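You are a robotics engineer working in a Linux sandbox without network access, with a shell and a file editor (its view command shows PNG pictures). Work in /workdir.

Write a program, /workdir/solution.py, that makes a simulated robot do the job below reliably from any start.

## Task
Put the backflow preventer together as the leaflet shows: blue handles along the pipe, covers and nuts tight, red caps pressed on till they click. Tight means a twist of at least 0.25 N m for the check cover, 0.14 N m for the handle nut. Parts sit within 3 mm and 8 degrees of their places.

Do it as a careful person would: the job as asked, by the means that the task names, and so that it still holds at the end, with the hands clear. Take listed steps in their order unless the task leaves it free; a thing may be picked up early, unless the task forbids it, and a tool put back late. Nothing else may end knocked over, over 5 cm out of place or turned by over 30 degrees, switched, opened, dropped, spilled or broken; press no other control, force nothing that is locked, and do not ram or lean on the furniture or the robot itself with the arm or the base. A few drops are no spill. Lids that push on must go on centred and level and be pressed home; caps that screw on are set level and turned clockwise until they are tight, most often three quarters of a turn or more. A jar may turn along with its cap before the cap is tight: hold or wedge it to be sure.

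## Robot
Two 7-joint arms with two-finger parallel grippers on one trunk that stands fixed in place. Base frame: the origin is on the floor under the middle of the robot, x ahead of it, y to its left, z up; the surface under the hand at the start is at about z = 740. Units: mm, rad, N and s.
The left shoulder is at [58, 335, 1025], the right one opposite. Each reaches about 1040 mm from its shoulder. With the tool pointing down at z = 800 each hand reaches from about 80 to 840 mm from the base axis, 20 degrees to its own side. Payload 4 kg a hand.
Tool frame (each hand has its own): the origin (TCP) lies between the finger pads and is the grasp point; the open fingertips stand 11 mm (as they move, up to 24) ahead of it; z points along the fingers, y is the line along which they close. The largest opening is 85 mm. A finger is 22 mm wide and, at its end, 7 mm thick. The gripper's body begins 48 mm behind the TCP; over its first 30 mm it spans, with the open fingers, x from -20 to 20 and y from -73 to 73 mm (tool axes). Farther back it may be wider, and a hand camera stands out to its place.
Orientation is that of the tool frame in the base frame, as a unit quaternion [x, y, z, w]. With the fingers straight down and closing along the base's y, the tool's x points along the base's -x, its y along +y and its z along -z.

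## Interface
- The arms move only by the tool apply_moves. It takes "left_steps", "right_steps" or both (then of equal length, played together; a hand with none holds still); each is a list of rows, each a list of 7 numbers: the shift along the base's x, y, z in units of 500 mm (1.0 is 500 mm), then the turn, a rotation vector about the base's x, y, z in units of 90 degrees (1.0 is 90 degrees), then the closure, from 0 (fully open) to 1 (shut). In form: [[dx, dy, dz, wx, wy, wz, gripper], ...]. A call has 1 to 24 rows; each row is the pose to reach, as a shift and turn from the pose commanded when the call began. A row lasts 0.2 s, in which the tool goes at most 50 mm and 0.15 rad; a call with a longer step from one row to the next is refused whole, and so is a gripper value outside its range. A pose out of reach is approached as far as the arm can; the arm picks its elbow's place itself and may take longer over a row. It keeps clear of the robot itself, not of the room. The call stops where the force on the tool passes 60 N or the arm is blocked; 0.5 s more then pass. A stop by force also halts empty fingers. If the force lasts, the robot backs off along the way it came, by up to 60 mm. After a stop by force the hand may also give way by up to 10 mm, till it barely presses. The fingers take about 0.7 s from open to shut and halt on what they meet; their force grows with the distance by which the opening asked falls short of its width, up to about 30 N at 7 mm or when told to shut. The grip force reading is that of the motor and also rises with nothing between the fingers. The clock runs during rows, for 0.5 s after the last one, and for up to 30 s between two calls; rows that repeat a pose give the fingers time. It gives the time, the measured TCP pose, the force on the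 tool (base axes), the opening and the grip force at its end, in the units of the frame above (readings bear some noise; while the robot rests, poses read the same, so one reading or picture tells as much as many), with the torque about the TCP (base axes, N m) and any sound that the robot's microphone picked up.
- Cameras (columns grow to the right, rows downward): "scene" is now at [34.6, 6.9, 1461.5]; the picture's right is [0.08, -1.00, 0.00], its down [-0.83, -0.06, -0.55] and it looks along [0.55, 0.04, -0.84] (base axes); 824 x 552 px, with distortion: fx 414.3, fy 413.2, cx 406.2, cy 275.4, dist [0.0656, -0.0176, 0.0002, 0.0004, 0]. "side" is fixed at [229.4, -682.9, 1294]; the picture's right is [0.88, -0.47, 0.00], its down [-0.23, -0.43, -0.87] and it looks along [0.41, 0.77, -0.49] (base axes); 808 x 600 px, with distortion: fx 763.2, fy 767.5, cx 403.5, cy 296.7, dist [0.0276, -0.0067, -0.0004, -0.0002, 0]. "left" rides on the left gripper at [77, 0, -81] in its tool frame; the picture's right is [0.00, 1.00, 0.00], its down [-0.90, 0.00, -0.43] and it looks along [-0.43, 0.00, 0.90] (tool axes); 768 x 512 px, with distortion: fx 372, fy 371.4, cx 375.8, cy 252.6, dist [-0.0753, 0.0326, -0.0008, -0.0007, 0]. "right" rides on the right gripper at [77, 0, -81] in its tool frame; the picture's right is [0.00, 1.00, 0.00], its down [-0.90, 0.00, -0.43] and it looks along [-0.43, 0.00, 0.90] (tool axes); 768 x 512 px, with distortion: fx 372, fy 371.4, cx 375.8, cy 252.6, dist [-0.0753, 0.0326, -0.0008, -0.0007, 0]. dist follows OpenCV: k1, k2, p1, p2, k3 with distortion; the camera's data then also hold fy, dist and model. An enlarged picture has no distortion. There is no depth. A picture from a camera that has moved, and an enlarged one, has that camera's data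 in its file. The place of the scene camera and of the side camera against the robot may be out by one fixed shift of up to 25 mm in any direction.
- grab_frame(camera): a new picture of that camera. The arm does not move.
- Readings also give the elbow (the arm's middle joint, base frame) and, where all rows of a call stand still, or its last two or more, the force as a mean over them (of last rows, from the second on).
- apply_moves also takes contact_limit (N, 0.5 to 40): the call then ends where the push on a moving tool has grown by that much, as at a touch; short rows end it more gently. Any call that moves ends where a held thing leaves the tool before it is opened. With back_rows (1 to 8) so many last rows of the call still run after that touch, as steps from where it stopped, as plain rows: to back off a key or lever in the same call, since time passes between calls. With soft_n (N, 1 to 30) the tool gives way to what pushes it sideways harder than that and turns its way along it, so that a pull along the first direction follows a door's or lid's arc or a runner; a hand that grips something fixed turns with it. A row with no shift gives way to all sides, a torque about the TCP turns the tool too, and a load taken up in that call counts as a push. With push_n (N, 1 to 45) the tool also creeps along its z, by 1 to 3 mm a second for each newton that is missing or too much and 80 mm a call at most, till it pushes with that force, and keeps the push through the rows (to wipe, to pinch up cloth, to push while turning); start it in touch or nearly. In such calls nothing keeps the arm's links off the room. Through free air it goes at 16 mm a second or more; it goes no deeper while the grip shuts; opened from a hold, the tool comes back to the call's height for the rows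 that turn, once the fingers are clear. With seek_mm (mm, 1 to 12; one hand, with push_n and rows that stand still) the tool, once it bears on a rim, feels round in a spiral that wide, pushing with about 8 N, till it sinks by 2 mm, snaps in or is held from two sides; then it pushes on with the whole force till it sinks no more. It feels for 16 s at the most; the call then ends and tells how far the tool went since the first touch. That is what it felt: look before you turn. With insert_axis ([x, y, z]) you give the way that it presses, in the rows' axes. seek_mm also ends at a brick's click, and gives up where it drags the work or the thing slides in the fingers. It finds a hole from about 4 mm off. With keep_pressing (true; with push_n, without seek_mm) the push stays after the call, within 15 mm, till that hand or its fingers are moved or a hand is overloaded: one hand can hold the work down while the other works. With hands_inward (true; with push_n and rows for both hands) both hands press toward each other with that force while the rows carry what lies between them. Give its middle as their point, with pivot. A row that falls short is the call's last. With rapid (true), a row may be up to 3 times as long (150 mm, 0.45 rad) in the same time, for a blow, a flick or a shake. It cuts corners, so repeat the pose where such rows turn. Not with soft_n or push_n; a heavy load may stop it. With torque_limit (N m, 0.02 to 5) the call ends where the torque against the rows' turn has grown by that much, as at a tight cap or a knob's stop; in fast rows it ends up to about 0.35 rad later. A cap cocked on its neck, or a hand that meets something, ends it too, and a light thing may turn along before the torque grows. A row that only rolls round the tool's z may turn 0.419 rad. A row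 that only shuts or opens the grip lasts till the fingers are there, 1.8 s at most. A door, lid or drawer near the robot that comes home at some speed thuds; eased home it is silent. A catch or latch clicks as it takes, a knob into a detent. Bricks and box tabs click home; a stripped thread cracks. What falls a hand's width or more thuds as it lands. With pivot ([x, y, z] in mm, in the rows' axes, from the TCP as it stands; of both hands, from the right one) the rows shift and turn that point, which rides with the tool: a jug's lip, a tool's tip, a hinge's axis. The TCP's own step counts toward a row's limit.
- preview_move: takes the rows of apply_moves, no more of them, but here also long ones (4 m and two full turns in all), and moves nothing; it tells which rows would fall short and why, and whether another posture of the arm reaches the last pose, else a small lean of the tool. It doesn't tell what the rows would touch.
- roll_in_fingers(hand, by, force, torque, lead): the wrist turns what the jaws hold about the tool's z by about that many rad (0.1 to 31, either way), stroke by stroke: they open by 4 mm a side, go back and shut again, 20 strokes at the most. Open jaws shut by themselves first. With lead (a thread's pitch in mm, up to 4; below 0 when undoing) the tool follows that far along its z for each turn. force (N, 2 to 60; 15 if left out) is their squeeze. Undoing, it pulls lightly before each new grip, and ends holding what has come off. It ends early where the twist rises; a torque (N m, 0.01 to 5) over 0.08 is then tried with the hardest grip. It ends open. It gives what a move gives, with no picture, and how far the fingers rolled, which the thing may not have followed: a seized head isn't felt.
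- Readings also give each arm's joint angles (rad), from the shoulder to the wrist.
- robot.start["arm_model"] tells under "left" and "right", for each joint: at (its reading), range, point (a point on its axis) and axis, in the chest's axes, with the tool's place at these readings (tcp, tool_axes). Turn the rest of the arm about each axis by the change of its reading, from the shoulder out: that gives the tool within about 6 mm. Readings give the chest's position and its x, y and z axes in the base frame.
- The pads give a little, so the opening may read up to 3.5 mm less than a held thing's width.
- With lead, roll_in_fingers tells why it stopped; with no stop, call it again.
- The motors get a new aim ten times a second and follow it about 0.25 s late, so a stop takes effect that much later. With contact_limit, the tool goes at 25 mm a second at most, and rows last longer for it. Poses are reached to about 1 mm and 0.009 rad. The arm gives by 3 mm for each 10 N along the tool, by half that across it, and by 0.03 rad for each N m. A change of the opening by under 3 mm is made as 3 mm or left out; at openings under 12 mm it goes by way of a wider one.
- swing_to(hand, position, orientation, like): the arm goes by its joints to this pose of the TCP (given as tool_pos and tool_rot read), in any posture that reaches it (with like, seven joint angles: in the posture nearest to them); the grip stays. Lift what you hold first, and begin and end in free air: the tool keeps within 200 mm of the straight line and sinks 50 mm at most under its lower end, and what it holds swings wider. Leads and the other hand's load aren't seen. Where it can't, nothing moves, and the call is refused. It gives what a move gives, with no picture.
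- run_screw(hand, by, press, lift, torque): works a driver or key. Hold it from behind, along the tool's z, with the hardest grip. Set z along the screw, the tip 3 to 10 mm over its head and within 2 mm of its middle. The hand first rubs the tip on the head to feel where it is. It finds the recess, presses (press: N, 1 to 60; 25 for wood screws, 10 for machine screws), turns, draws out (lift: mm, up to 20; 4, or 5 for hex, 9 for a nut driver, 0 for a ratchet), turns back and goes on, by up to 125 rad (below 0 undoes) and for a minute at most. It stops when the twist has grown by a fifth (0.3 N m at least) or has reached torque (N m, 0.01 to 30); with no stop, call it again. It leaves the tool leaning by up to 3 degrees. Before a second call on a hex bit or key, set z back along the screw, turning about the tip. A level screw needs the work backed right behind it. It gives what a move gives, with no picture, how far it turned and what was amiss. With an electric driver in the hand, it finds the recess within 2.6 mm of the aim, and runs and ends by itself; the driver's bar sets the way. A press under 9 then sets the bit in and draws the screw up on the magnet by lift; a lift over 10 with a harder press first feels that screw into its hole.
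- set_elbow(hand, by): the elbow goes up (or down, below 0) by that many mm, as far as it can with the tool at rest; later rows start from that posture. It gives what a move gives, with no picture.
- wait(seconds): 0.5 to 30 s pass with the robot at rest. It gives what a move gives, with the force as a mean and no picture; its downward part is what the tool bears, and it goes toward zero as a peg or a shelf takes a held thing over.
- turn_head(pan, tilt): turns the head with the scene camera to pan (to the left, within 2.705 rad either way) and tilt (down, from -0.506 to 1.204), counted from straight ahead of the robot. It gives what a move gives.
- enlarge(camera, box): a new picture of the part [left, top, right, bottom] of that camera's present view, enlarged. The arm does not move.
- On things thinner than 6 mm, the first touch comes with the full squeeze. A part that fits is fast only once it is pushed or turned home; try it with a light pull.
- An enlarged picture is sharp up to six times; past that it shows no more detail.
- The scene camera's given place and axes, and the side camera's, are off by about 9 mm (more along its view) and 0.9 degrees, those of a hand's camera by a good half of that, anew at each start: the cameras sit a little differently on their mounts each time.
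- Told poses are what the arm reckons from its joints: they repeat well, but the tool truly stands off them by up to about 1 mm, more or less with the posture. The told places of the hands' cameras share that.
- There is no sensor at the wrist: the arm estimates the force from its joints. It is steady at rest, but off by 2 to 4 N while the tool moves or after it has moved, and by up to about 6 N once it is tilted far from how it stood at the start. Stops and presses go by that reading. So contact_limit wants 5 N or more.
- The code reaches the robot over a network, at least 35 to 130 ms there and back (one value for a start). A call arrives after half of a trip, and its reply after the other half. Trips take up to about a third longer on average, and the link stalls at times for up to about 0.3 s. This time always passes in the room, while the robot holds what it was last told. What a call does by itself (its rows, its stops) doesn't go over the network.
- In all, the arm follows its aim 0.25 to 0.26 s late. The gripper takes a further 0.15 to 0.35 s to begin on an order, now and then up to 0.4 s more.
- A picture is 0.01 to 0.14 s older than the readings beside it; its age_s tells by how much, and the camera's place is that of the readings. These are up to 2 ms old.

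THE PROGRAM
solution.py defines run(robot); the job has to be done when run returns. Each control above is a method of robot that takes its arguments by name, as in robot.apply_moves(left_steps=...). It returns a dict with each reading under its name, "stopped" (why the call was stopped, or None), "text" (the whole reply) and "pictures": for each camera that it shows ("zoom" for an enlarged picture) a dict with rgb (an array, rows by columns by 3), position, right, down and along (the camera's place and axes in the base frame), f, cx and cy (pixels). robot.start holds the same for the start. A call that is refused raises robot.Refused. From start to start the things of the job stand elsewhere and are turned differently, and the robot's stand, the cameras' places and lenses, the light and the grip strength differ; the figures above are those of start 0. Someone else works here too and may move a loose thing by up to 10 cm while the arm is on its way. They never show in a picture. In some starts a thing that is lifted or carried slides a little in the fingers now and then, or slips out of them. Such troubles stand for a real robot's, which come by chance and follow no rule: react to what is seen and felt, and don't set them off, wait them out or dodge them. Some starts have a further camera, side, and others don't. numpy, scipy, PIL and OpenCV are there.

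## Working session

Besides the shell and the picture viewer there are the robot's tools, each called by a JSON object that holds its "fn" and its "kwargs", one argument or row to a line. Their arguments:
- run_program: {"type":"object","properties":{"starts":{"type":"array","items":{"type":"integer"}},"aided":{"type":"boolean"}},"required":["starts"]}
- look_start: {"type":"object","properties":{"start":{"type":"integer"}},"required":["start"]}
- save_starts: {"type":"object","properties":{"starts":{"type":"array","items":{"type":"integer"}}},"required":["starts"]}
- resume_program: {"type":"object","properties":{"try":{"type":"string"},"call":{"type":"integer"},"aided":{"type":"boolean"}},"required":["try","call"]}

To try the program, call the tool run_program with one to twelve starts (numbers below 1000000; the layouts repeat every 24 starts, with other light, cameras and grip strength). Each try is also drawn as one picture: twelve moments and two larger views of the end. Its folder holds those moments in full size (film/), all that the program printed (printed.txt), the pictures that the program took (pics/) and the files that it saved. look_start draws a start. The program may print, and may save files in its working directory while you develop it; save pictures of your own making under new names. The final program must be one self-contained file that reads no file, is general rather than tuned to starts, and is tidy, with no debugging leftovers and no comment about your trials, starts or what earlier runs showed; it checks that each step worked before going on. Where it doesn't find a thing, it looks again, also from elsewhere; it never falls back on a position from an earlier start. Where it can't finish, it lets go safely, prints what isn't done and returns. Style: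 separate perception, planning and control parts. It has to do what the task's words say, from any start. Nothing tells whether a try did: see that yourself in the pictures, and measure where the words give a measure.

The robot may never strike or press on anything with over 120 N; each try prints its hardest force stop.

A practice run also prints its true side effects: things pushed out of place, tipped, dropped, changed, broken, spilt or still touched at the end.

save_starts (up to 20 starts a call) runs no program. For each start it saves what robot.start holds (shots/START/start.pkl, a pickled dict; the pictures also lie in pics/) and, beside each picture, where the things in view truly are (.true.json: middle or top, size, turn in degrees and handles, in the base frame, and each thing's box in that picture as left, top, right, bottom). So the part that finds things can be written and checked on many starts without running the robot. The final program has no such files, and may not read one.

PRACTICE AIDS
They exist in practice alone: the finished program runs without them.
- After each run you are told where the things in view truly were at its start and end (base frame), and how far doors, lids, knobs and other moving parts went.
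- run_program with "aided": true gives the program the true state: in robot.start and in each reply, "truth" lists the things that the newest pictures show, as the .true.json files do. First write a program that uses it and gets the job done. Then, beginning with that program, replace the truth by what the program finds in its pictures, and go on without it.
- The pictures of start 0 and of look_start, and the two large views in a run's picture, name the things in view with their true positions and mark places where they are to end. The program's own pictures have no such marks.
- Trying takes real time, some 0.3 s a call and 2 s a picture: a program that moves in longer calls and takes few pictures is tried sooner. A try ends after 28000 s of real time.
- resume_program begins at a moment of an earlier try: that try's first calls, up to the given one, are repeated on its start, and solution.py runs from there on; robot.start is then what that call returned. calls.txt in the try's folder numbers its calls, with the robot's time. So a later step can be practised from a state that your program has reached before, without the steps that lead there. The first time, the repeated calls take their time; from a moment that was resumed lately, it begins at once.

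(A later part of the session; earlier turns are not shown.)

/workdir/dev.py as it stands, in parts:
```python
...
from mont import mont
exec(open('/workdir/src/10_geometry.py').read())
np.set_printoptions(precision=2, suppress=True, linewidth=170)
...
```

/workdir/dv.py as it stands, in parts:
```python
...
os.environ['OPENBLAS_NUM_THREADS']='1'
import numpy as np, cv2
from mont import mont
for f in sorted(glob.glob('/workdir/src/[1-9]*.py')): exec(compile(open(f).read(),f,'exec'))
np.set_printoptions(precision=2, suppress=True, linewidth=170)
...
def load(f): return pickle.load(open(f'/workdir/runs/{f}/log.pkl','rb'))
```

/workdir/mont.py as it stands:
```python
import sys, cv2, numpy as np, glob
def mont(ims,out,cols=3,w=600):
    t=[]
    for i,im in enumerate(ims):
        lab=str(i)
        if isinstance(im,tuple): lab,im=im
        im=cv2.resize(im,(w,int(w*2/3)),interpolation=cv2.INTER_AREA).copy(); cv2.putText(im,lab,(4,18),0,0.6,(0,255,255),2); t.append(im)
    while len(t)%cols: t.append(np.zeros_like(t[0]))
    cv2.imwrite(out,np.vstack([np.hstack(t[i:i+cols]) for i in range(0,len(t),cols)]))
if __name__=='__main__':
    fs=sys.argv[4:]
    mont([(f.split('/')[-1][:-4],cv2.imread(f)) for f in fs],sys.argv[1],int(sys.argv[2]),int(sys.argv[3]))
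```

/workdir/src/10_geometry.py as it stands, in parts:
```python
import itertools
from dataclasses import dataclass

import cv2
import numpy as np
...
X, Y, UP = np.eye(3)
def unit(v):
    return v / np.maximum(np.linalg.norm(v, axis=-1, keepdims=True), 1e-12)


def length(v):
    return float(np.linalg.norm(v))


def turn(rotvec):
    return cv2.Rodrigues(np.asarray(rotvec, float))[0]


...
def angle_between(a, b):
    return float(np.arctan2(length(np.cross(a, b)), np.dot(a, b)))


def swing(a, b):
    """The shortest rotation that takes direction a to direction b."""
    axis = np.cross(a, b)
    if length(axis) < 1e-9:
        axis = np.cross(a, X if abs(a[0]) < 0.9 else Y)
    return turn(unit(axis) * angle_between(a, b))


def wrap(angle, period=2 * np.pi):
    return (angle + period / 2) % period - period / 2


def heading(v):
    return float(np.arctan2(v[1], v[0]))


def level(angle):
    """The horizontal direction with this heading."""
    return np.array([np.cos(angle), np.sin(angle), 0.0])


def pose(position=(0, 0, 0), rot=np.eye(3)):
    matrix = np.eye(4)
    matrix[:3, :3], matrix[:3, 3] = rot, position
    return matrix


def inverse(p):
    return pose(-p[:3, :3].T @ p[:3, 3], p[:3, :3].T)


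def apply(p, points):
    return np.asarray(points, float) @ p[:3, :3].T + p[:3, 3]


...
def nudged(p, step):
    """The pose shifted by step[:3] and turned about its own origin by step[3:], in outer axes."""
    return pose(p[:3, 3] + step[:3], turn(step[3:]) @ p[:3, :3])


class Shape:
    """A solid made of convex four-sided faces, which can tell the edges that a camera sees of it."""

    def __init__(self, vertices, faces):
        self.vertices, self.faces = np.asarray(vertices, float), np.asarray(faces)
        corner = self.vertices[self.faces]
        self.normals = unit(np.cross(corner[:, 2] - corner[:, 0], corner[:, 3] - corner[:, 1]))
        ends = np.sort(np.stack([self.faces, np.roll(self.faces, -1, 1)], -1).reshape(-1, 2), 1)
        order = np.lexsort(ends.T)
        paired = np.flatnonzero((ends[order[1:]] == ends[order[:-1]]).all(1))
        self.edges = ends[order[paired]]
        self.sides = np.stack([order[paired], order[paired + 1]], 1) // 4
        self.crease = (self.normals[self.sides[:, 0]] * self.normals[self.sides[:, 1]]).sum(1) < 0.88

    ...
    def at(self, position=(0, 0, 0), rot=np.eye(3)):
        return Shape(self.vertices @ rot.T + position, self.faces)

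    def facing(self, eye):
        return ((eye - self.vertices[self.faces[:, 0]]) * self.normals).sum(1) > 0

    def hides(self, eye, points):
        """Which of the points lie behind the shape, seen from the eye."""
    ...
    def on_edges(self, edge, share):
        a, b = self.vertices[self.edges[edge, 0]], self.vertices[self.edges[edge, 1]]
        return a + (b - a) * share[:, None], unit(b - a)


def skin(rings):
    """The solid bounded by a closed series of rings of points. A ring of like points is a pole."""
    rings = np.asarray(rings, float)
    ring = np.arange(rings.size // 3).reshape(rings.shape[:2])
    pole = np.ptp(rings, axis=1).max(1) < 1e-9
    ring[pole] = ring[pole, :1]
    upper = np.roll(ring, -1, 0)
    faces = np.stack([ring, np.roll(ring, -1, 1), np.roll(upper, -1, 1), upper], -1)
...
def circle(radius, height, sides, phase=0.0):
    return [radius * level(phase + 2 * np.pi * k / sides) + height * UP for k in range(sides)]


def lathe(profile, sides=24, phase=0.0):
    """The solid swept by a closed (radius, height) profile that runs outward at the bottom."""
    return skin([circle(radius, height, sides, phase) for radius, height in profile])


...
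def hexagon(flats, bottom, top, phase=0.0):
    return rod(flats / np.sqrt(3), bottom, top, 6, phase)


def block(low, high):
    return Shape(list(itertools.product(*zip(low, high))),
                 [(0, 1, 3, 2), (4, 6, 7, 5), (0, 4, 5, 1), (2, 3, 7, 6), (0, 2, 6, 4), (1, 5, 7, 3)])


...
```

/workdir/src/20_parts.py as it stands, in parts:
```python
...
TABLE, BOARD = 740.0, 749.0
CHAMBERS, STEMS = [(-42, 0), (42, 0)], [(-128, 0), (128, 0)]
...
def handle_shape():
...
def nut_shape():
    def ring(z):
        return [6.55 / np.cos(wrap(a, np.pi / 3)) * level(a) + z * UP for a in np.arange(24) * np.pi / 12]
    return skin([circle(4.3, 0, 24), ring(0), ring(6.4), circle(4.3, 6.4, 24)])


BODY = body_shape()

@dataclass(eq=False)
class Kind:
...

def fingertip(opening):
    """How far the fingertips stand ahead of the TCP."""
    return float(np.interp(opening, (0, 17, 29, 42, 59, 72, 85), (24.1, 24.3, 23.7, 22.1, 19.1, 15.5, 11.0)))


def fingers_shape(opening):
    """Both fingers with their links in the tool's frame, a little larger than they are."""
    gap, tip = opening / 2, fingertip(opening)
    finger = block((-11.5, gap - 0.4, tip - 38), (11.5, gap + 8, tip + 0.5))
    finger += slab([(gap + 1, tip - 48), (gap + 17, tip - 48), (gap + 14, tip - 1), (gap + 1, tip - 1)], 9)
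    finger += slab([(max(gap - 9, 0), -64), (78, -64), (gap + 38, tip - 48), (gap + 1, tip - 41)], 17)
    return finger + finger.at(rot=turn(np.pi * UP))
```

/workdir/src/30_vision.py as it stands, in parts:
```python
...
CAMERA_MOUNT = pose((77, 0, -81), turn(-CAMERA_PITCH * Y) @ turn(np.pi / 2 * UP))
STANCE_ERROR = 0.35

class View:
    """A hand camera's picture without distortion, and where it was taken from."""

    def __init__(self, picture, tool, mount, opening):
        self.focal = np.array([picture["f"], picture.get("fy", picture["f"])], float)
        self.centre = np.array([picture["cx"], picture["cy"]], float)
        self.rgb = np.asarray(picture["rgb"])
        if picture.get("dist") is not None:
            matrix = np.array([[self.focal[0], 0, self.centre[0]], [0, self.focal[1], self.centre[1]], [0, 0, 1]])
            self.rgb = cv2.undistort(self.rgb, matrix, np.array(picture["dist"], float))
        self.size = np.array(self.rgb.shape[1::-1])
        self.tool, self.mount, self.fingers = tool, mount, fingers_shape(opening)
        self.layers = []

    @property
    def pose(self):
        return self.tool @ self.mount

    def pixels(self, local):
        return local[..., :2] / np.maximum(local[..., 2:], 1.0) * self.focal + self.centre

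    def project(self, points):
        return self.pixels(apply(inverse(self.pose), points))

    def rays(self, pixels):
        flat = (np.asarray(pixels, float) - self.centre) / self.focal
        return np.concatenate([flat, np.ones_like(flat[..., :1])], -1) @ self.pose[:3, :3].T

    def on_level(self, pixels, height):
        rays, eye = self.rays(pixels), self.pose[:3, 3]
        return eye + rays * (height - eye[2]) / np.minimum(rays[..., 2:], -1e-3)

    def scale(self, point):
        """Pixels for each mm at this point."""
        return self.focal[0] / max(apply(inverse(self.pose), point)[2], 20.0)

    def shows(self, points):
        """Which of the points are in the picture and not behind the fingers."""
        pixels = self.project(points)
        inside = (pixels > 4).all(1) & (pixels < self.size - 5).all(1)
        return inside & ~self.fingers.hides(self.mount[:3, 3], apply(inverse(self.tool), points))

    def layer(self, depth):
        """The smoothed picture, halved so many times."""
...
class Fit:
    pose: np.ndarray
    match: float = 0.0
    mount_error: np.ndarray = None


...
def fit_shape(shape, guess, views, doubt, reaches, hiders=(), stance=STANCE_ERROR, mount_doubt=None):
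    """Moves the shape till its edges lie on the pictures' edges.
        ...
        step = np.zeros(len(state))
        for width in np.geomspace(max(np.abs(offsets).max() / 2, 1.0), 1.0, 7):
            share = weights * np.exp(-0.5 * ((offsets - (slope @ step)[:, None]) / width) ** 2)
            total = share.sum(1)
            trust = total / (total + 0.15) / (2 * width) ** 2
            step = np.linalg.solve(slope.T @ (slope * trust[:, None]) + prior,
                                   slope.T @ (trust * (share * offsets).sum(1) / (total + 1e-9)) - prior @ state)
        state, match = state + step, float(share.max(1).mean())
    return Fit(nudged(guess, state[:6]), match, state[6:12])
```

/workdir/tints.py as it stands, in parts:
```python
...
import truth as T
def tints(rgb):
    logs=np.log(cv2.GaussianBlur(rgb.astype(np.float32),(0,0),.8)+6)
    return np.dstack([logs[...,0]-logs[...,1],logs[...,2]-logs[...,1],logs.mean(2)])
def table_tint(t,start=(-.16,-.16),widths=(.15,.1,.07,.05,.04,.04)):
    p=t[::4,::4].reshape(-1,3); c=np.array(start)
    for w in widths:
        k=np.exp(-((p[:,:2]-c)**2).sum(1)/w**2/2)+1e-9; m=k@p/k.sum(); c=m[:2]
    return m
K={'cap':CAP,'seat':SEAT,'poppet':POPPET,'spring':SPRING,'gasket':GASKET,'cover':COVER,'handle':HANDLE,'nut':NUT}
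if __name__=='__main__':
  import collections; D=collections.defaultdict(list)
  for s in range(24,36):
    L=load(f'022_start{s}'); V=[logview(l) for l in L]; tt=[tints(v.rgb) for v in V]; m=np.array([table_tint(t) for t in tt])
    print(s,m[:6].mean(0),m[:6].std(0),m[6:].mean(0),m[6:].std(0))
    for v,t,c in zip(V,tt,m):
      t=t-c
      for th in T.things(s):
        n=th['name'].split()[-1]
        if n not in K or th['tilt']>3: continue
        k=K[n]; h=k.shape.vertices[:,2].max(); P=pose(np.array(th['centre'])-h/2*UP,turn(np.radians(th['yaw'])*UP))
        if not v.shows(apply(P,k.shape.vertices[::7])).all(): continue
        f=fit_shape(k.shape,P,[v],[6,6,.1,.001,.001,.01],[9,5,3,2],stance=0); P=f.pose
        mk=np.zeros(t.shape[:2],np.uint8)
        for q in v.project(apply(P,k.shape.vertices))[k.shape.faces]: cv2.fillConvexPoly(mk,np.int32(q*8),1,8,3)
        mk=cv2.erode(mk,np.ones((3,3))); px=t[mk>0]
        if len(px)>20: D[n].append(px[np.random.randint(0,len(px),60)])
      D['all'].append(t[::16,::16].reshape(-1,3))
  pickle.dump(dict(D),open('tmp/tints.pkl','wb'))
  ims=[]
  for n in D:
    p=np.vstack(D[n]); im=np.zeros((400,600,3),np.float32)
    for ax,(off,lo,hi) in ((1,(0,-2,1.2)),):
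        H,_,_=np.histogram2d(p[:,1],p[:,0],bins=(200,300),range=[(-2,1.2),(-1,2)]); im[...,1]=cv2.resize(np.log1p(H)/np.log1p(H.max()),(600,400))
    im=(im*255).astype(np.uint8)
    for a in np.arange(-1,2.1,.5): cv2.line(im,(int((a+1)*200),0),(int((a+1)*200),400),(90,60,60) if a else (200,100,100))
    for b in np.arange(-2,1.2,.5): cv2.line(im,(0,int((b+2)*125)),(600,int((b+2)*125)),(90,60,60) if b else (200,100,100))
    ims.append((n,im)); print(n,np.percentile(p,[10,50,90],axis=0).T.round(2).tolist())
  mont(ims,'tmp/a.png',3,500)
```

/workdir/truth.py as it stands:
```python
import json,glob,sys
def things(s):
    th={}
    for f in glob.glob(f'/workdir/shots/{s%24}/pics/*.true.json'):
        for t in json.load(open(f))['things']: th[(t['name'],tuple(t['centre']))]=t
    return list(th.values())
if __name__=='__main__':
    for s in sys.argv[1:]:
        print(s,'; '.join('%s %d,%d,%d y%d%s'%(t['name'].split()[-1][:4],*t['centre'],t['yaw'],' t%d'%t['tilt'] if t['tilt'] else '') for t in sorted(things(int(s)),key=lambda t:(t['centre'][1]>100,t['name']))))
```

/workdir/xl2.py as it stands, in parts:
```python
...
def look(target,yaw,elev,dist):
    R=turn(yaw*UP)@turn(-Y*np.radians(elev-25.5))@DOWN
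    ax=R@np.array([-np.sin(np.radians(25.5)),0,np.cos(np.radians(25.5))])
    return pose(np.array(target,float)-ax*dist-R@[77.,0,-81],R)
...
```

View /workdir/tmp/a.png

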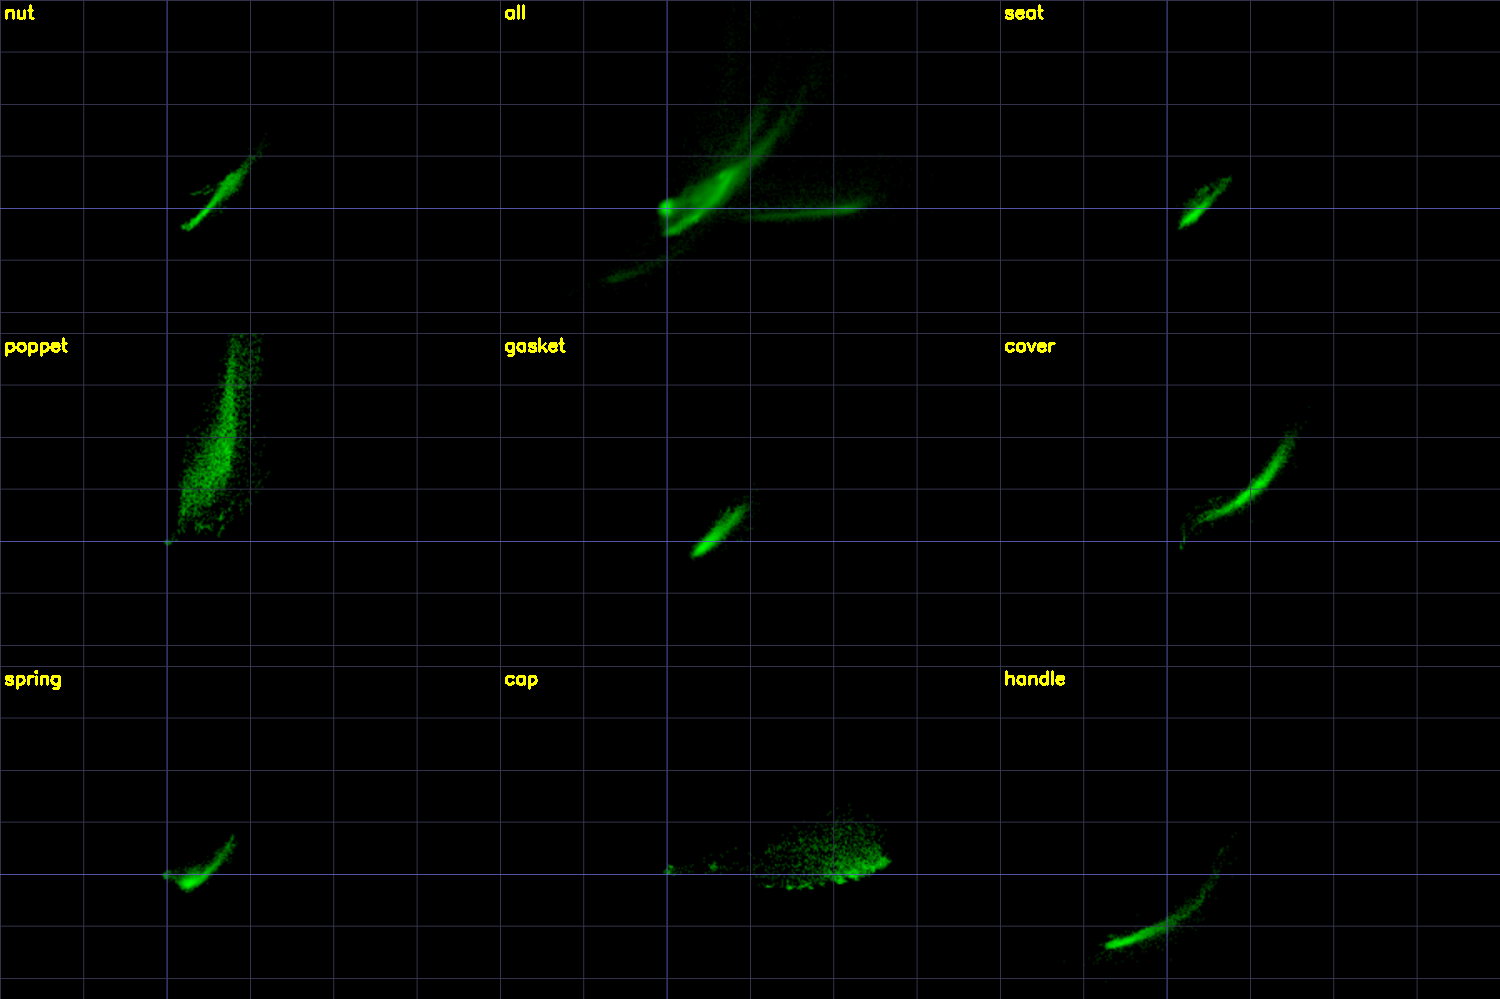

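```bash
cd /workdir && python3 - <<'E'
s=open('src/10_geometry.py').read()
s=s.replace('''from dataclasses import dataclass
''','''from dataclasses import dataclass
from functools import cached_property, lru_cache
''').replace('''import numpy as np
from scipy''','''import numpy as np
from scipy import ndimage
from scipy''')
s=s.replace('''class Shape:''','''def rise(value, start, end):
    """Goes from 0 at start to 1 at end, in either direction."""
    return np.clip((value - start) / (end - start), 0, 1)


def sphere(step):
    """Directions about this angle apart, in rings from straight up to straight down."""
    return np.array([np.sin(tilt) * level(around) + np.cos(tilt) * UP
                     for tilt in np.linspace(0, np.pi, round(np.pi / step) + 1)
                     for around in np.linspace(0, 2 * np.pi, max(round(2 * np.pi * np.sin(tilt) / step), 1), False)])


class Shape:''')
s=s.replace('''        self.normals = unit(np.cross(corner[:, 2] - corner[:, 0], corner[:, 3] - corner[:, 1]))
''','''        self.areas = np.cross(corner[:, 2] - corner[:, 0], corner[:, 3] - corner[:, 1]) / 2
        self.normals = unit(self.areas)
''')
s=s.replace('''        return a + (b - a) * share[:, None], unit(b - a)
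''','''        return a + (b - a) * share[:, None], unit(b - a)

    def surface(self, eye, count):
        """So many points spread over the surface in sight."""
        corner, chance = self.vertices[self.faces], np.random.default_rng(0)
        seen = np.maximum((self.areas * unit(eye - corner[:, 0])).sum(1), 0)
        points = (corner[chance.choice(len(seen), 3 * count, p=seen / seen.sum())]
                  * chance.dirichlet(np.ones(4), 3 * count)[..., None]).sum(1)
        return np.resize(points[~self.hides(eye, points)], (count, 3))
''')
open('src/10_geometry.py','w').write(s)

s=open('src/20_parts.py').read()
a=s.index('@dataclass(eq=False)'); b=s.index('def fingertip')
s=s[:a]+'''@dataclass(frozen=True)
class Hold:
    """A way to take a part between the pads, across its axis."""
    width: float
    heights: tuple                  # points of the axis to go for, the best first
    lines: tuple = tuple(range(0, 360, 15))     # headings of the closing line, in degrees
    floor: float = -np.inf          # the pads must stay above this height
    squeeze: float = 8.0            # by how much less than the width the fingers are asked to open
    fits: bool = True               # whether the part can be fitted from this hold


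@dataclass(eq=False)
class Kind:
    """A kind of part. Heights are those of its underside in the body's frame."""
    name: str
    shape: Shape
    places: list
    entry: float                    # where it begins to engage
    rest: float                     # where it sits at the end
    slack: float                    # it may be let go this far above its rest
    holds: list
    spin: float = 0.0               # the turn about its axis after which it looks the same; 0 if round
    two_way: bool = False           # the same either way up
    tight: float = 0.0              # the twist in N m to screw it down with
    lead: float = 0.0               # how far the hand sinks for each turn

    @property
    def middle(self):
        return self.shape.vertices[:, 2].max() / 2 * UP

    @property
    def radius(self):
        return np.linalg.norm(self.shape.vertices - self.middle, axis=1).max()


FLATS = tuple(range(0, 360, 60))
CAP = Kind("cap", lathe([(0, 11), (5.1, 11), (5.1, 1), (6.1, 0), (8.4, 0), (8.4, 14.8), (7.1, 16), (0, 16)]),
           COCKS, entry=66, rest=55.6, slack=5, holds=[Hold(16.8, (11, 8))])
SEAT = Kind("seat", lathe([(8.9, 0), (16.6, 0), (18, 1.4), (18, 30.9), (15.9, 30.9), (14.9, 29.9), (14.9, 4.9),
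                           (9.9, 4.9), (8.9, 3.9)], 36),
            CHAMBERS, entry=83.1, rest=61.1, slack=7, holds=[Hold(36, (26, 16))])
POPPET = Kind("poppet", lathe([(0, 0), (7, 0), (8.4, 1.5), (8.4, 5.3), (13.4, 5.3), (14.4, 6.3), (14.4, 10.1),
                               (4.5, 12), (4.5, 45.4), (3.3, 46.6), (0, 46.6)], 32),
              CHAMBERS, entry=92, rest=61.5, slack=6, holds=[Hold(9, (39, 30), floor=15)])
SPRING = Kind("spring", lathe([(6, 0), (7.7, 0), (7.7, 33), (6, 33)]),
              CHAMBERS, entry=108, rest=72.5, slack=8, holds=[Hold(15.5, (27, 19), squeeze=3.5)], two_way=True)
GASKET = Kind("gasket", lathe([(18.3, 0), (22.6, 0), (22.6, 3.9), (18.3, 3.9)], 36),
              CHAMBERS, entry=108, rest=83.1, slack=10, holds=[Hold(45.2, (2,), squeeze=27)], two_way=True)
COVER = Kind("cover", lathe([(0, 18), (23.4, 18), (23.4, 0), (27, 0), (27, 17), (20.2, 21.5), (13, 25), (0, 25)], 36)
             + hexagon(31.4, 21, 38.4, np.pi / 6),
             CHAMBERS, entry=104, rest=75, slack=0, spin=np.pi / 3, tight=0.42, lead=1.9,
             holds=[Hold(31.4, (33,), FLATS, floor=26), Hold(54, (9,), fits=False)])
HANDLE = Kind("handle", handle_shape(), STEMS, entry=89, rest=67.8, slack=2, spin=np.pi, two_way=True,
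              holds=[Hold(17.6, (6,), (90, 270)), Hold(57.2, (6,), (0, 180), fits=False)])
NUT = Kind("nut", nut_shape(), STEMS, entry=89, rest=78.8, slack=0, spin=np.pi / 3, two_way=True, tight=0.26, lead=1.5,
           holds=[Hold(13.1, (3.2,), FLATS), Hold(15, (3.2,), tuple(range(30, 360, 60)), fits=False)])
LEAFLET = [CAP, SEAT, POPPET, SPRING, GASKET, COVER, HANDLE, NUT]


@dataclass(eq=False)
class Part:
    kind: Kind
    pose: np.ndarray
    match: float = 1.0

    @property
    def middle(self):
        return apply(self.pose, self.kind.middle)

    @property
    def tilt(self):
        return angle_between(self.pose[:3, 2], UP)

    @property
    def solid(self):
        return self.kind.shape, self.pose


'''+s[b:]
open('src/20_parts.py','w').write(s)

s=open('src/30_vision.py').read()
s=s.replace('''class View:
''','''def tints(rgb):
    """For each pixel the logarithms of red over green, of blue over green, and of the brightness."""
    red, green, blue = cv2.split(cv2.log(cv2.GaussianBlur(np.float32(rgb), (0, 0), 0.8) + 6))
    return red - green, blue - green, (red + green + blue) / 3


def table_tint(rgb):
    """The commonest green in a picture, which tells the camera's colour cast."""
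    samples, tint = np.dstack(tints(rgb)[:2])[::4, ::4].reshape(-1, 2), np.array([-0.15, -0.17])
    for width in (0.12, 0.1, 0.07, 0.05, 0.04, 0.04):
        tint = np.average(samples, 0, np.exp(-0.5 * ((samples - tint) ** 2).sum(1) / width ** 2) + 1e-12)
    return tint


def likeness(name, red, blue, light):
    """How much each pixel has the colour of this thing, from its tints against the table's."""
    if name == "table":
        return rise(np.hypot(red - 0.02, blue + 0.015), 0.13, 0.08)
    if name == "wood":
        return rise(np.hypot(red - 0.36, (blue + 0.28) / 1.3), 0.2, 0.12)
    if name == "plate":
        return rise(np.hypot(red - 0.04, blue - 0.22), 0.15, 0.09)
    if name == "cap":
        return rise(red + 0.8 * blue, 0.45, 0.75)
    if name == "handle":
        return rise(blue - red, 0.3, 0.55)
    if name == "poppet":
        return rise(-blue - 1.6 * red, -0.15, 0.1) * rise(-blue, 0.25, 0.45)
    if name == "cover":
        return rise(red - blue, 0.7, 0.95) * rise(-blue - 1.6 * red, 0.05, -0.15) * rise(red + 0.8 * blue, 0.5, 0.3)
    grey = rise(blue + 0.75 * red, 0.05, 0.13) * rise(red, 0.04, 0.1) * rise(red, 0.55, 0.4)
    if name == "gasket":
        return grey * rise(light, -0.3, -0.6)
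    return grey * rise(light, -0.45, -0.05) if name == "seat" else grey


class View:
''')
s=s.replace("def __init__(self, picture, tool, mount, opening):","def __init__(self, picture, tool, mount, tint, opening):")
s=s.replace("self.tool, self.mount, self.fingers = tool, mount, fingers_shape(opening)","self.tool, self.mount, self.tint, self.fingers = tool, mount, tint, fingers_shape(opening)")
s=s.replace('''    def pixels(self, local):''','''    @property
    def eye(self):
        return self.pose[:3, 3]

    @cached_property
    def colours(self):
        """The picture's tints against the table's."""
        red, blue, light = tints(self.rgb)
        red, blue = red - np.float32(self.tint[0]), blue - np.float32(self.tint[1])
        table = np.hypot(red, blue) < 0.06
        return red, blue, light - (np.median(light[table]) if table.mean() > 0.05 else np.median(light) - 0.15)

    def clear_of(self, solids=()):
        """1 where the picture shows neither the fingers nor one of these solids, else 0."""
        mask = np.ones(self.rgb.shape[:2], np.uint8)
        for shape, where in [(self.fingers, self.tool), *solids]:
            corners = np.clip(self.project(apply(where, shape.vertices)), -2e4, 2e4).round().astype(np.int32)
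            for face in corners[shape.faces[shape.facing(apply(inverse(where), self.eye))]]:
                cv2.fillConvexPoly(mask, face, 0)
        return cv2.erode(mask, np.ones((5, 5)), borderValue=0).astype(np.float32)

    def pixels(self, local):''')
a=s.index('    def rays('); b=s.index('    def scale(')
s=s[:a]+s[b:]
s=s.replace('''    match: float = 0.0
''','''    match: float = 0.0              # the share of the outline that lies on edges in the pictures
    outline: float = 0.0            # how many points of outline were looked at
''')
s=s.replace("return Fit(nudged(guess, state[:6]), match, state[6:12])","return Fit(nudged(guess, state[:6]), match, len(offsets), state[6:12])")
s=s.replace("    mount_error: np.ndarray = None","    mount_error: tuple = (0.0,) * 6")
open('src/30_vision.py','w').write(s)
E
cat > src/32_find.py <<'E'


# ======================================================================================
# Perception: maps of the table, and finding the body and the parts
# ======================================================================================

CELL, MAP_CORNER, MAP_SHAPE = 2.0, np.array([180.0, -680.0]), (420, 760)
TALL = 960.0


def cells(points):
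    """The map's row and column under each point."""
    index = np.clip(np.rint((points[..., :2] - MAP_CORNER) / CELL), 0, np.array(MAP_SHAPE) - 1).astype(np.intp)
    return index[..., 0], index[..., 1]


def cell_points(rows, columns, height):
    return np.stack([MAP_CORNER[0] + CELL * rows, MAP_CORNER[1] + CELL * columns, height + 0 * rows], -1)


def disc(radius):
    return cv2.getStructuringElement(cv2.MORPH_ELLIPSE, (2 * round(radius / CELL) + 1,) * 2)


def from_above(view, image, height):
    """An image of the view laid onto the map, as if all in it were at this height."""
    plane = inverse(view.pose)[:3] @ np.array([[0, CELL, MAP_CORNER[0]], [CELL, 0, MAP_CORNER[1]],
                                               [0, 0, height], [0, 0, 1]])
    lens = np.array([[view.focal[0], 0, view.centre[0]], [0, view.focal[1], view.centre[1]], [0, 0, 1]])
    return cv2.warpPerspective(image, lens @ plane, MAP_SHAPE[::-1], flags=cv2.INTER_LINEAR | cv2.WARP_INVERSE_MAP)


class Survey:
    """Views of the table, with what is already known in them left out."""

    def __init__(self, views, known=()):
        self.views, self.clear = views, [view.clear_of(known) for view in views]

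    def images(self, *names):
        return [clear * np.minimum(sum(likeness(name, *view.colours) for name in names), 1)
                for view, clear in zip(self.views, self.clear)]

    def laid(self, images, height):
        return np.array([from_above(view, image, height) for view, image in zip(self.views, images)])

    def agreed(self, images, height):
        """The mean of the images over the views that show each cell at this height."""
        return self.laid(images, height).sum(0) / (self.laid(self.clear, height).sum(0) + 0.3)


def stamp(heights, shape, where):
    """Raises a map of heights to a solid's upper faces."""
    points = apply(where, shape.vertices)
    faces = shape.faces[shape.normals @ where[2, :3] > 0.01]
    tops, layer = points[faces, 2].max(1), np.zeros_like(heights)
    corners = np.rint((points[:, 1::-1] - MAP_CORNER[::-1]) / CELL).astype(np.int32)
    for k in np.argsort(tops):
        cv2.fillConvexPoly(layer, corners[faces[k]], float(tops[k]))
    np.maximum(heights, layer, out=heights)


@dataclass
class Ground:
    """The fixed things: the heights of table, boards and whatever is large; and where the table is bare."""
    heights: np.ndarray
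    bare: np.ndarray


def map_ground(survey, body):
    """A cell is as high as the lowest point over it through which table or board was seen."""
    table, wood = survey.images("table"), survey.images("wood")
    green = cv2.morphologyEx(np.uint8(survey.agreed(table, TABLE) > 0.5), cv2.MORPH_OPEN, disc(12))
    corners = cv2.findNonZero(green).reshape(-1, 2)
    top = cv2.fillConvexPoly(np.zeros(MAP_SHAPE, np.uint8), cv2.convexHull(corners), 1)
    room = cv2.fillConvexPoly(top.copy(), cv2.convexHull(np.vstack([corners, corners * (1, 0)]).astype(np.int32)), 1)
    boards = cv2.morphologyEx(np.uint8(survey.agreed(wood, BOARD) > 0.5) & top, cv2.MORPH_OPEN, disc(8))
    boards = cv2.morphologyEx(cv2.morphologyEx(boards, cv2.MORPH_CLOSE, disc(40)), cv2.MORPH_OPEN, disc(3))
    lowest = np.full(MAP_SHAPE, TALL, np.float32)
    for view, *images in zip(survey.views, table, wood):
        seen = np.maximum(from_above(view, images[0], TABLE), from_above(view, images[1], TABLE) * boards) * top
        eye = (view.eye[1::-1] - MAP_CORNER[::-1]) / CELL
        for height in np.arange(TABLE, min(TALL, view.eye[2] - 50), 15):
            shrink = (view.eye[2] - height) / (view.eye[2] - TABLE)
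            through = cv2.warpAffine(seen, np.c_[shrink * np.eye(2), (1 - shrink) * eye], MAP_SHAPE[::-1]) > 0.8
            lowest[through] = np.minimum(lowest[through], height)
    plate = np.zeros(MAP_SHAPE, np.float32)
    stamp(plate, block((-172, -72, 0), (172, 72, 1)), body)
    bare = (lowest == TABLE) & (boards == 0)
    lowest = cv2.morphologyEx(lowest, cv2.MORPH_CLOSE, disc(12) & disc(12)) * (top > 0)
    lowest[plate > 0] = TABLE
    heights = cv2.morphologyEx(np.where(room > 0, lowest, TALL).astype(np.float32), cv2.MORPH_OPEN, disc(45))
    return Ground(np.maximum(heights, np.where(boards > 0, BOARD, TABLE)).astype(np.float32), bare)


def find_body(survey, mount_doubt=None):
    """Finds the plate by its colour, then fits the body to it either way round."""
    plate = survey.agreed(survey.images("plate"), TABLE + 10)[::2, ::2]
    offsets = np.moveaxis(np.mgrid[-48:49, -48:49], 0, -1) * 2 * CELL
    guesses = []
    for yaw in np.radians(np.arange(0, 180, 3)):
        along, across = np.abs(offsets @ level(yaw)[:2]), np.abs(offsets @ level(yaw + np.pi / 2)[:2])
        inside = (along < 160) & (across < 60)
        score = cv2.filter2D(plate, -1, np.float32(inside) * 2 - ((along < 176) & (across < 76)))
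        guesses.append((score.max(), yaw, np.unravel_index(score.argmax(), score.shape)))
    _, yaw, (row, column) = max(guesses)
    middle = cell_points(2 * row, 2 * column, TABLE)
    views = sorted(survey.views, key=lambda view: length(view.project(middle) - view.centre))[:3]
    return max((fit_shape(BODY, pose(middle, turn(a * UP)), views, [10, 10, 0.1, 1e-3, 1e-3, 0.08], [12, 8, 5, 3, 2],
                          stance=STANCE_ERROR if mount_doubt is None else 3.0, mount_doubt=mount_doubt)
                for a in (yaw, yaw + np.pi)), key=lambda fit: fit.match)


def blobs(kind, survey, ground, count):
    """The points at which the views agree best on a patch of the part's colour and size."""
    size = kind.radius / CELL
    images = survey.images(kind.name)
    heights = TABLE + kind.middle[2] + np.array([0, 9, 18])
    scores = []
    for height in heights:
        colour = survey.agreed(images, height) ** 2 * (ground.heights < TABLE + 90)
        scores.append(cv2.GaussianBlur(colour, (0, 0), 0.5 * size) - cv2.GaussianBlur(colour, (0, 0), 1.3 * size))
    best, found = np.max(scores, 0), []
    for _ in range(count):
        row, column = np.unravel_index(best.argmax(), MAP_SHAPE)
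        if best[row, column] < 0.02:
            break
        found.append((cell_points(row, column, heights[np.argmax([score[row, column] for score in scores])]),best[row,column]))
        cv2.circle(best, (int(column), int(row)), round(1.2 * size), 0, -1)
    return found


SIGHT_LINES = sphere(np.radians(12))


@lru_cache(None)
def templates(kind):
    """The attitudes in which a part is sought; and, for each line of sight, points of its outline,
    their directions, and points of its surface, all about its middle."""
    axes = [axis for axis in sphere(np.radians(15)) if axis[2] > -1e-6 or not kind.two_way]
    spins = np.arange(0, kind.spin - 1e-6, np.radians(15)) if kind.spin else [0.0]
    attitudes = np.array([swing(UP, axis) @ turn(spin * UP) for axis in axes for spin in spins])
    shape, looks = kind.shape.at(-kind.middle), []
    for eye in SIGHT_LINES * 250:
        edge, share = shape.outline(eye, kind.radius / 250 / 12)
        chosen = np.linspace(0, len(edge), 64, False).astype(int)
        looks.append((*shape.on_edges(edge[chosen], share[chosen]), shape.surface(eye, 24)))
    return (attitudes, *map(np.array, zip(*looks)))


def template_scores(kind, view, near, offsets, pixel):
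    """How well the view bears out the part in each attitude, with its middle at each offset from near."""
    attitudes, *looks = templates(kind)
    distance = length(view.eye - near)
    frame = swing(view.pose[:3, 2], near - view.eye) @ view.pose[:3, :3]

    def flat(points):
        local = points @ frame
        return local[..., :2] * distance / (distance + local[..., 2:]) / pixel

    shifts = np.rint(flat(offsets)).astype(int)
    play = np.abs(shifts).max()
    half = play + int(1.15 * kind.radius / pixel) + 2
    grid = np.moveaxis(np.mgrid[-half:half + 1, -half:half + 1], 0, -1)
    where = view.project(near + grid * pixel @ frame[:, :2].T).astype(np.float32)
    depth = int(np.clip(np.log2(1.3 * pixel * view.scale(near)), 0, 3))
    patch = cv2.remap(view.layer(depth), where / 2 ** depth, None, cv2.INTER_LINEAR)
    slopes = np.gradient(patch, axis=(0, 1))
    tensor = ((slopes[0] + 1j * slopes[1]) ** 2).sum(2)
    channels = [abs(tensor) / (abs(tensor) + 120) * np.cos(np.angle(tensor) / 2 - k * np.pi / 8) ** 6 for k in range(8)]
    channels.append(likeness(kind.name, *(cv2.remap(tint, where, None, cv2.INTER_LINEAR) for tint in view.colours)))
    shown = view.shows((near + grid * pixel @ frame[:, :2].T).reshape(-1, 3)).reshape(grid.shape[:2])
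    windows = np.lib.stride_tricks.sliding_window_view(np.float32(np.where(shown, channels, 0.3)),
                                                       (2 * play + 1,) * 2, (1, 2))
    line = np.argmax((view.eye - near) @ attitudes @ SIGHT_LINES.T, 1)
    outline, along, surface = (look[line] @ attitudes.transpose(0, 2, 1) for look in looks)
    along = along @ frame
    channel = np.rint(np.arctan2(-along[..., 0], along[..., 1]) / (np.pi / 8)).astype(int) % 8
    total = 0
    for points, channel, weight in ((outline, channel, 1.0), (surface, np.full(surface.shape[:2], 8), 0.5)):
        index = np.rint(flat(points)).astype(int) + half - play
        total += weight * sum(windows[channel[:, k], index[:, k, 0], index[:, k, 1]]
                              for k in range(points.shape[1])) / points.shape[1]
    return total[:, shifts[:, 0] + play, shifts[:, 1] + play]


def colour_share(part, views):
    """How much of the part, as the views would show it, has its colour."""
    shares = [0.0]
    for view in views:
        points = apply(part.pose, part.kind.shape.surface(apply(inverse(part.pose), view.eye), 80))
        column, row = np.rint(view.project(points[view.shows(points)])).astype(int).T
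        shares += list(likeness(part.kind.name, *(tint[row, column] for tint in view.colours)))
    return float(np.mean(shares))


def recognise(kind, views, near, within, hiders=()):
    """The pose, with its middle within so many mm of near, in which the part explains the views best."""
    pixel = max(kind.radius / 16, 0.7)
    steps = np.arange(-round(within / pixel), round(within / pixel) + 1) * pixel
    offsets = np.array(list(itertools.product(steps, steps, steps[::2])))
    attitudes = templates(kind)[0]
    scores = sum(template_scores(kind, view, near, offsets, pixel) for view in views)
    lowest = (attitudes[:, 2] @ (kind.shape.vertices - kind.middle).T).min(1)
    scores[lowest[:, None] + offsets[:, 2] + near[2] < TABLE - 3] = 0
    best, axes = scores.max(1), attitudes[:, :, 2]
    chosen = [np.argmax(best * (axes[:, 2] > 0.999))]
    for _ in range(5):
        chosen.append(np.argmax(best))
        alike = axes @ axes[chosen[-1]]
        best = best * ((np.abs(alike) if kind.two_way else alike) < 0.93)
    finest = 2.5 / max(view.scale(near) for view in views)
    found = []
    for rank, k in enumerate(chosen):
        guess = pose(near + offsets[scores[k].argmax()], attitudes[k])
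        lean = 0.15 if rank else 1e-3
        fit = fit_shape(kind.shape.at(-kind.middle), guess, views, [3, 3, 3, lean, lean, 0.15],
                        np.geomspace(2.5 * pixel, min(finest, pixel), 5), hiders)
        part = Part(kind, fit.pose @ pose(-kind.middle), fit.match)
        found.append(((fit.match - 0.15) * fit.outline ** 0.5 * (0.5 + colour_share(part, views))
                      * (1.0 if rank else 1.08), rank, part))
    return max(found)[2]
E
cat >> dv.py <<'E'
_tint={}
def logview(l,mount=None,tint=None):
    st,h=l['state'],l['cam']; pic=dict(l['pic'])
    if mount is None: mount=l.get('mount',CAMERA_MOUNT)
    if pic['rgb'].ndim<3: pic['rgb']=np.ascontiguousarray(cv2.imdecode(pic['rgb'],1)[...,::-1])
    if tint is None: tint=l['tint'] if 'tint' in l else table_tint(pic['rgb'])
    return View(pic,pose(st[h+'_tool_pos'],Rotation.from_quat(st[h+'_tool_rot']).as_matrix()),mount,tint,st[h+'_opening'])
KINDS={k.name:k for k in LEAFLET}
def mapim(m,lo=0,hi=1): return cv2.cvtColor(np.uint8(255*rise(np.float32(m),lo,hi))[::-1,::-1],cv2.COLOR_GRAY2BGR)
E
cat > t_ground.py <<'E'
from dv import *
import truth as T
ims=[]; cal={}
for s in range(24,36):
    L=load(f'022_start{s}'); V=[logview(l) for l in L]; t0=time.time(); S=Survey(V)
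    f=find_body(S,[3,3,8,.006,.006,.006]); t1=time.time(); b=[t for t in T.things(s) if t['name'].startswith('back')][0]
    g=map_ground(S,f.pose)
    print(s,f.pose[:2,3]-b['centre'][:2],round(np.degrees(wrap(heading(f.pose[:3,0])-np.radians(b['yaw']))),1),round(f.match,2),round(t1-t0,1),round(time.time()-t1,1))
    im=cv2.applyColorMap(mapim(np.sqrt(g.heights-740),0,15),cv2.COLORMAP_JET); im[g.bare[::-1,::-1]]//=2; ims.append((str(s),im))
    B=pose([*b['centre'][:2],740],turn(np.radians(b['yaw'])*UP))
    for h,W in (('right',V[:6]),('left',V[6:])):
        r=fit_shape(BODY,B,W,[.4,.4,.1,.001,.001,.005],[12,8,5,3,2,1.5,1.5],mount_doubt=[4,4,8,.01,.01,.01]); cal[s,h]=CAMERA_MOUNT@nudged(np.eye(4),r.mount_error)
pickle.dump(cal,open('tmp/cal.pkl','wb'))
mont(ims,'tmp/a.png',3,560)
E
rm -f tmp/a.png; python3 t_ground.py
```

```text
24 [-185.38 -752.57] 29.0 0.3 0.4 0.4
25 [ 0.77 -3.4 ] 0.1 0.63 0.4 0.4
26 [-0.47  1.96] 0.2 0.63 0.3 0.3
27 [ 0.77 -5.05] -0.1 0.68 0.4 0.3
28 [4.49 3.07] -0.1 0.69 0.3 0.3
29 [2.41 0.65] 0.4 0.62 0.4 0.3
30 [-1.4 -0.3] -0.1 0.64 0.4 0.3
31 [-1.55 -0.14] -0.7 0.66 0.4 0.3
32 [ 1.81 -7.2 ] -0.4 0.66 0.4 0.3
33 [-3.99 -2.05] -0.2 0.66 0.4 0.4
34 [ 171.92 -834.24] 167.6 0.19 0.3 0.3
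35 [-3.    2.04] 0.0 0.66 0.4 0.4
```

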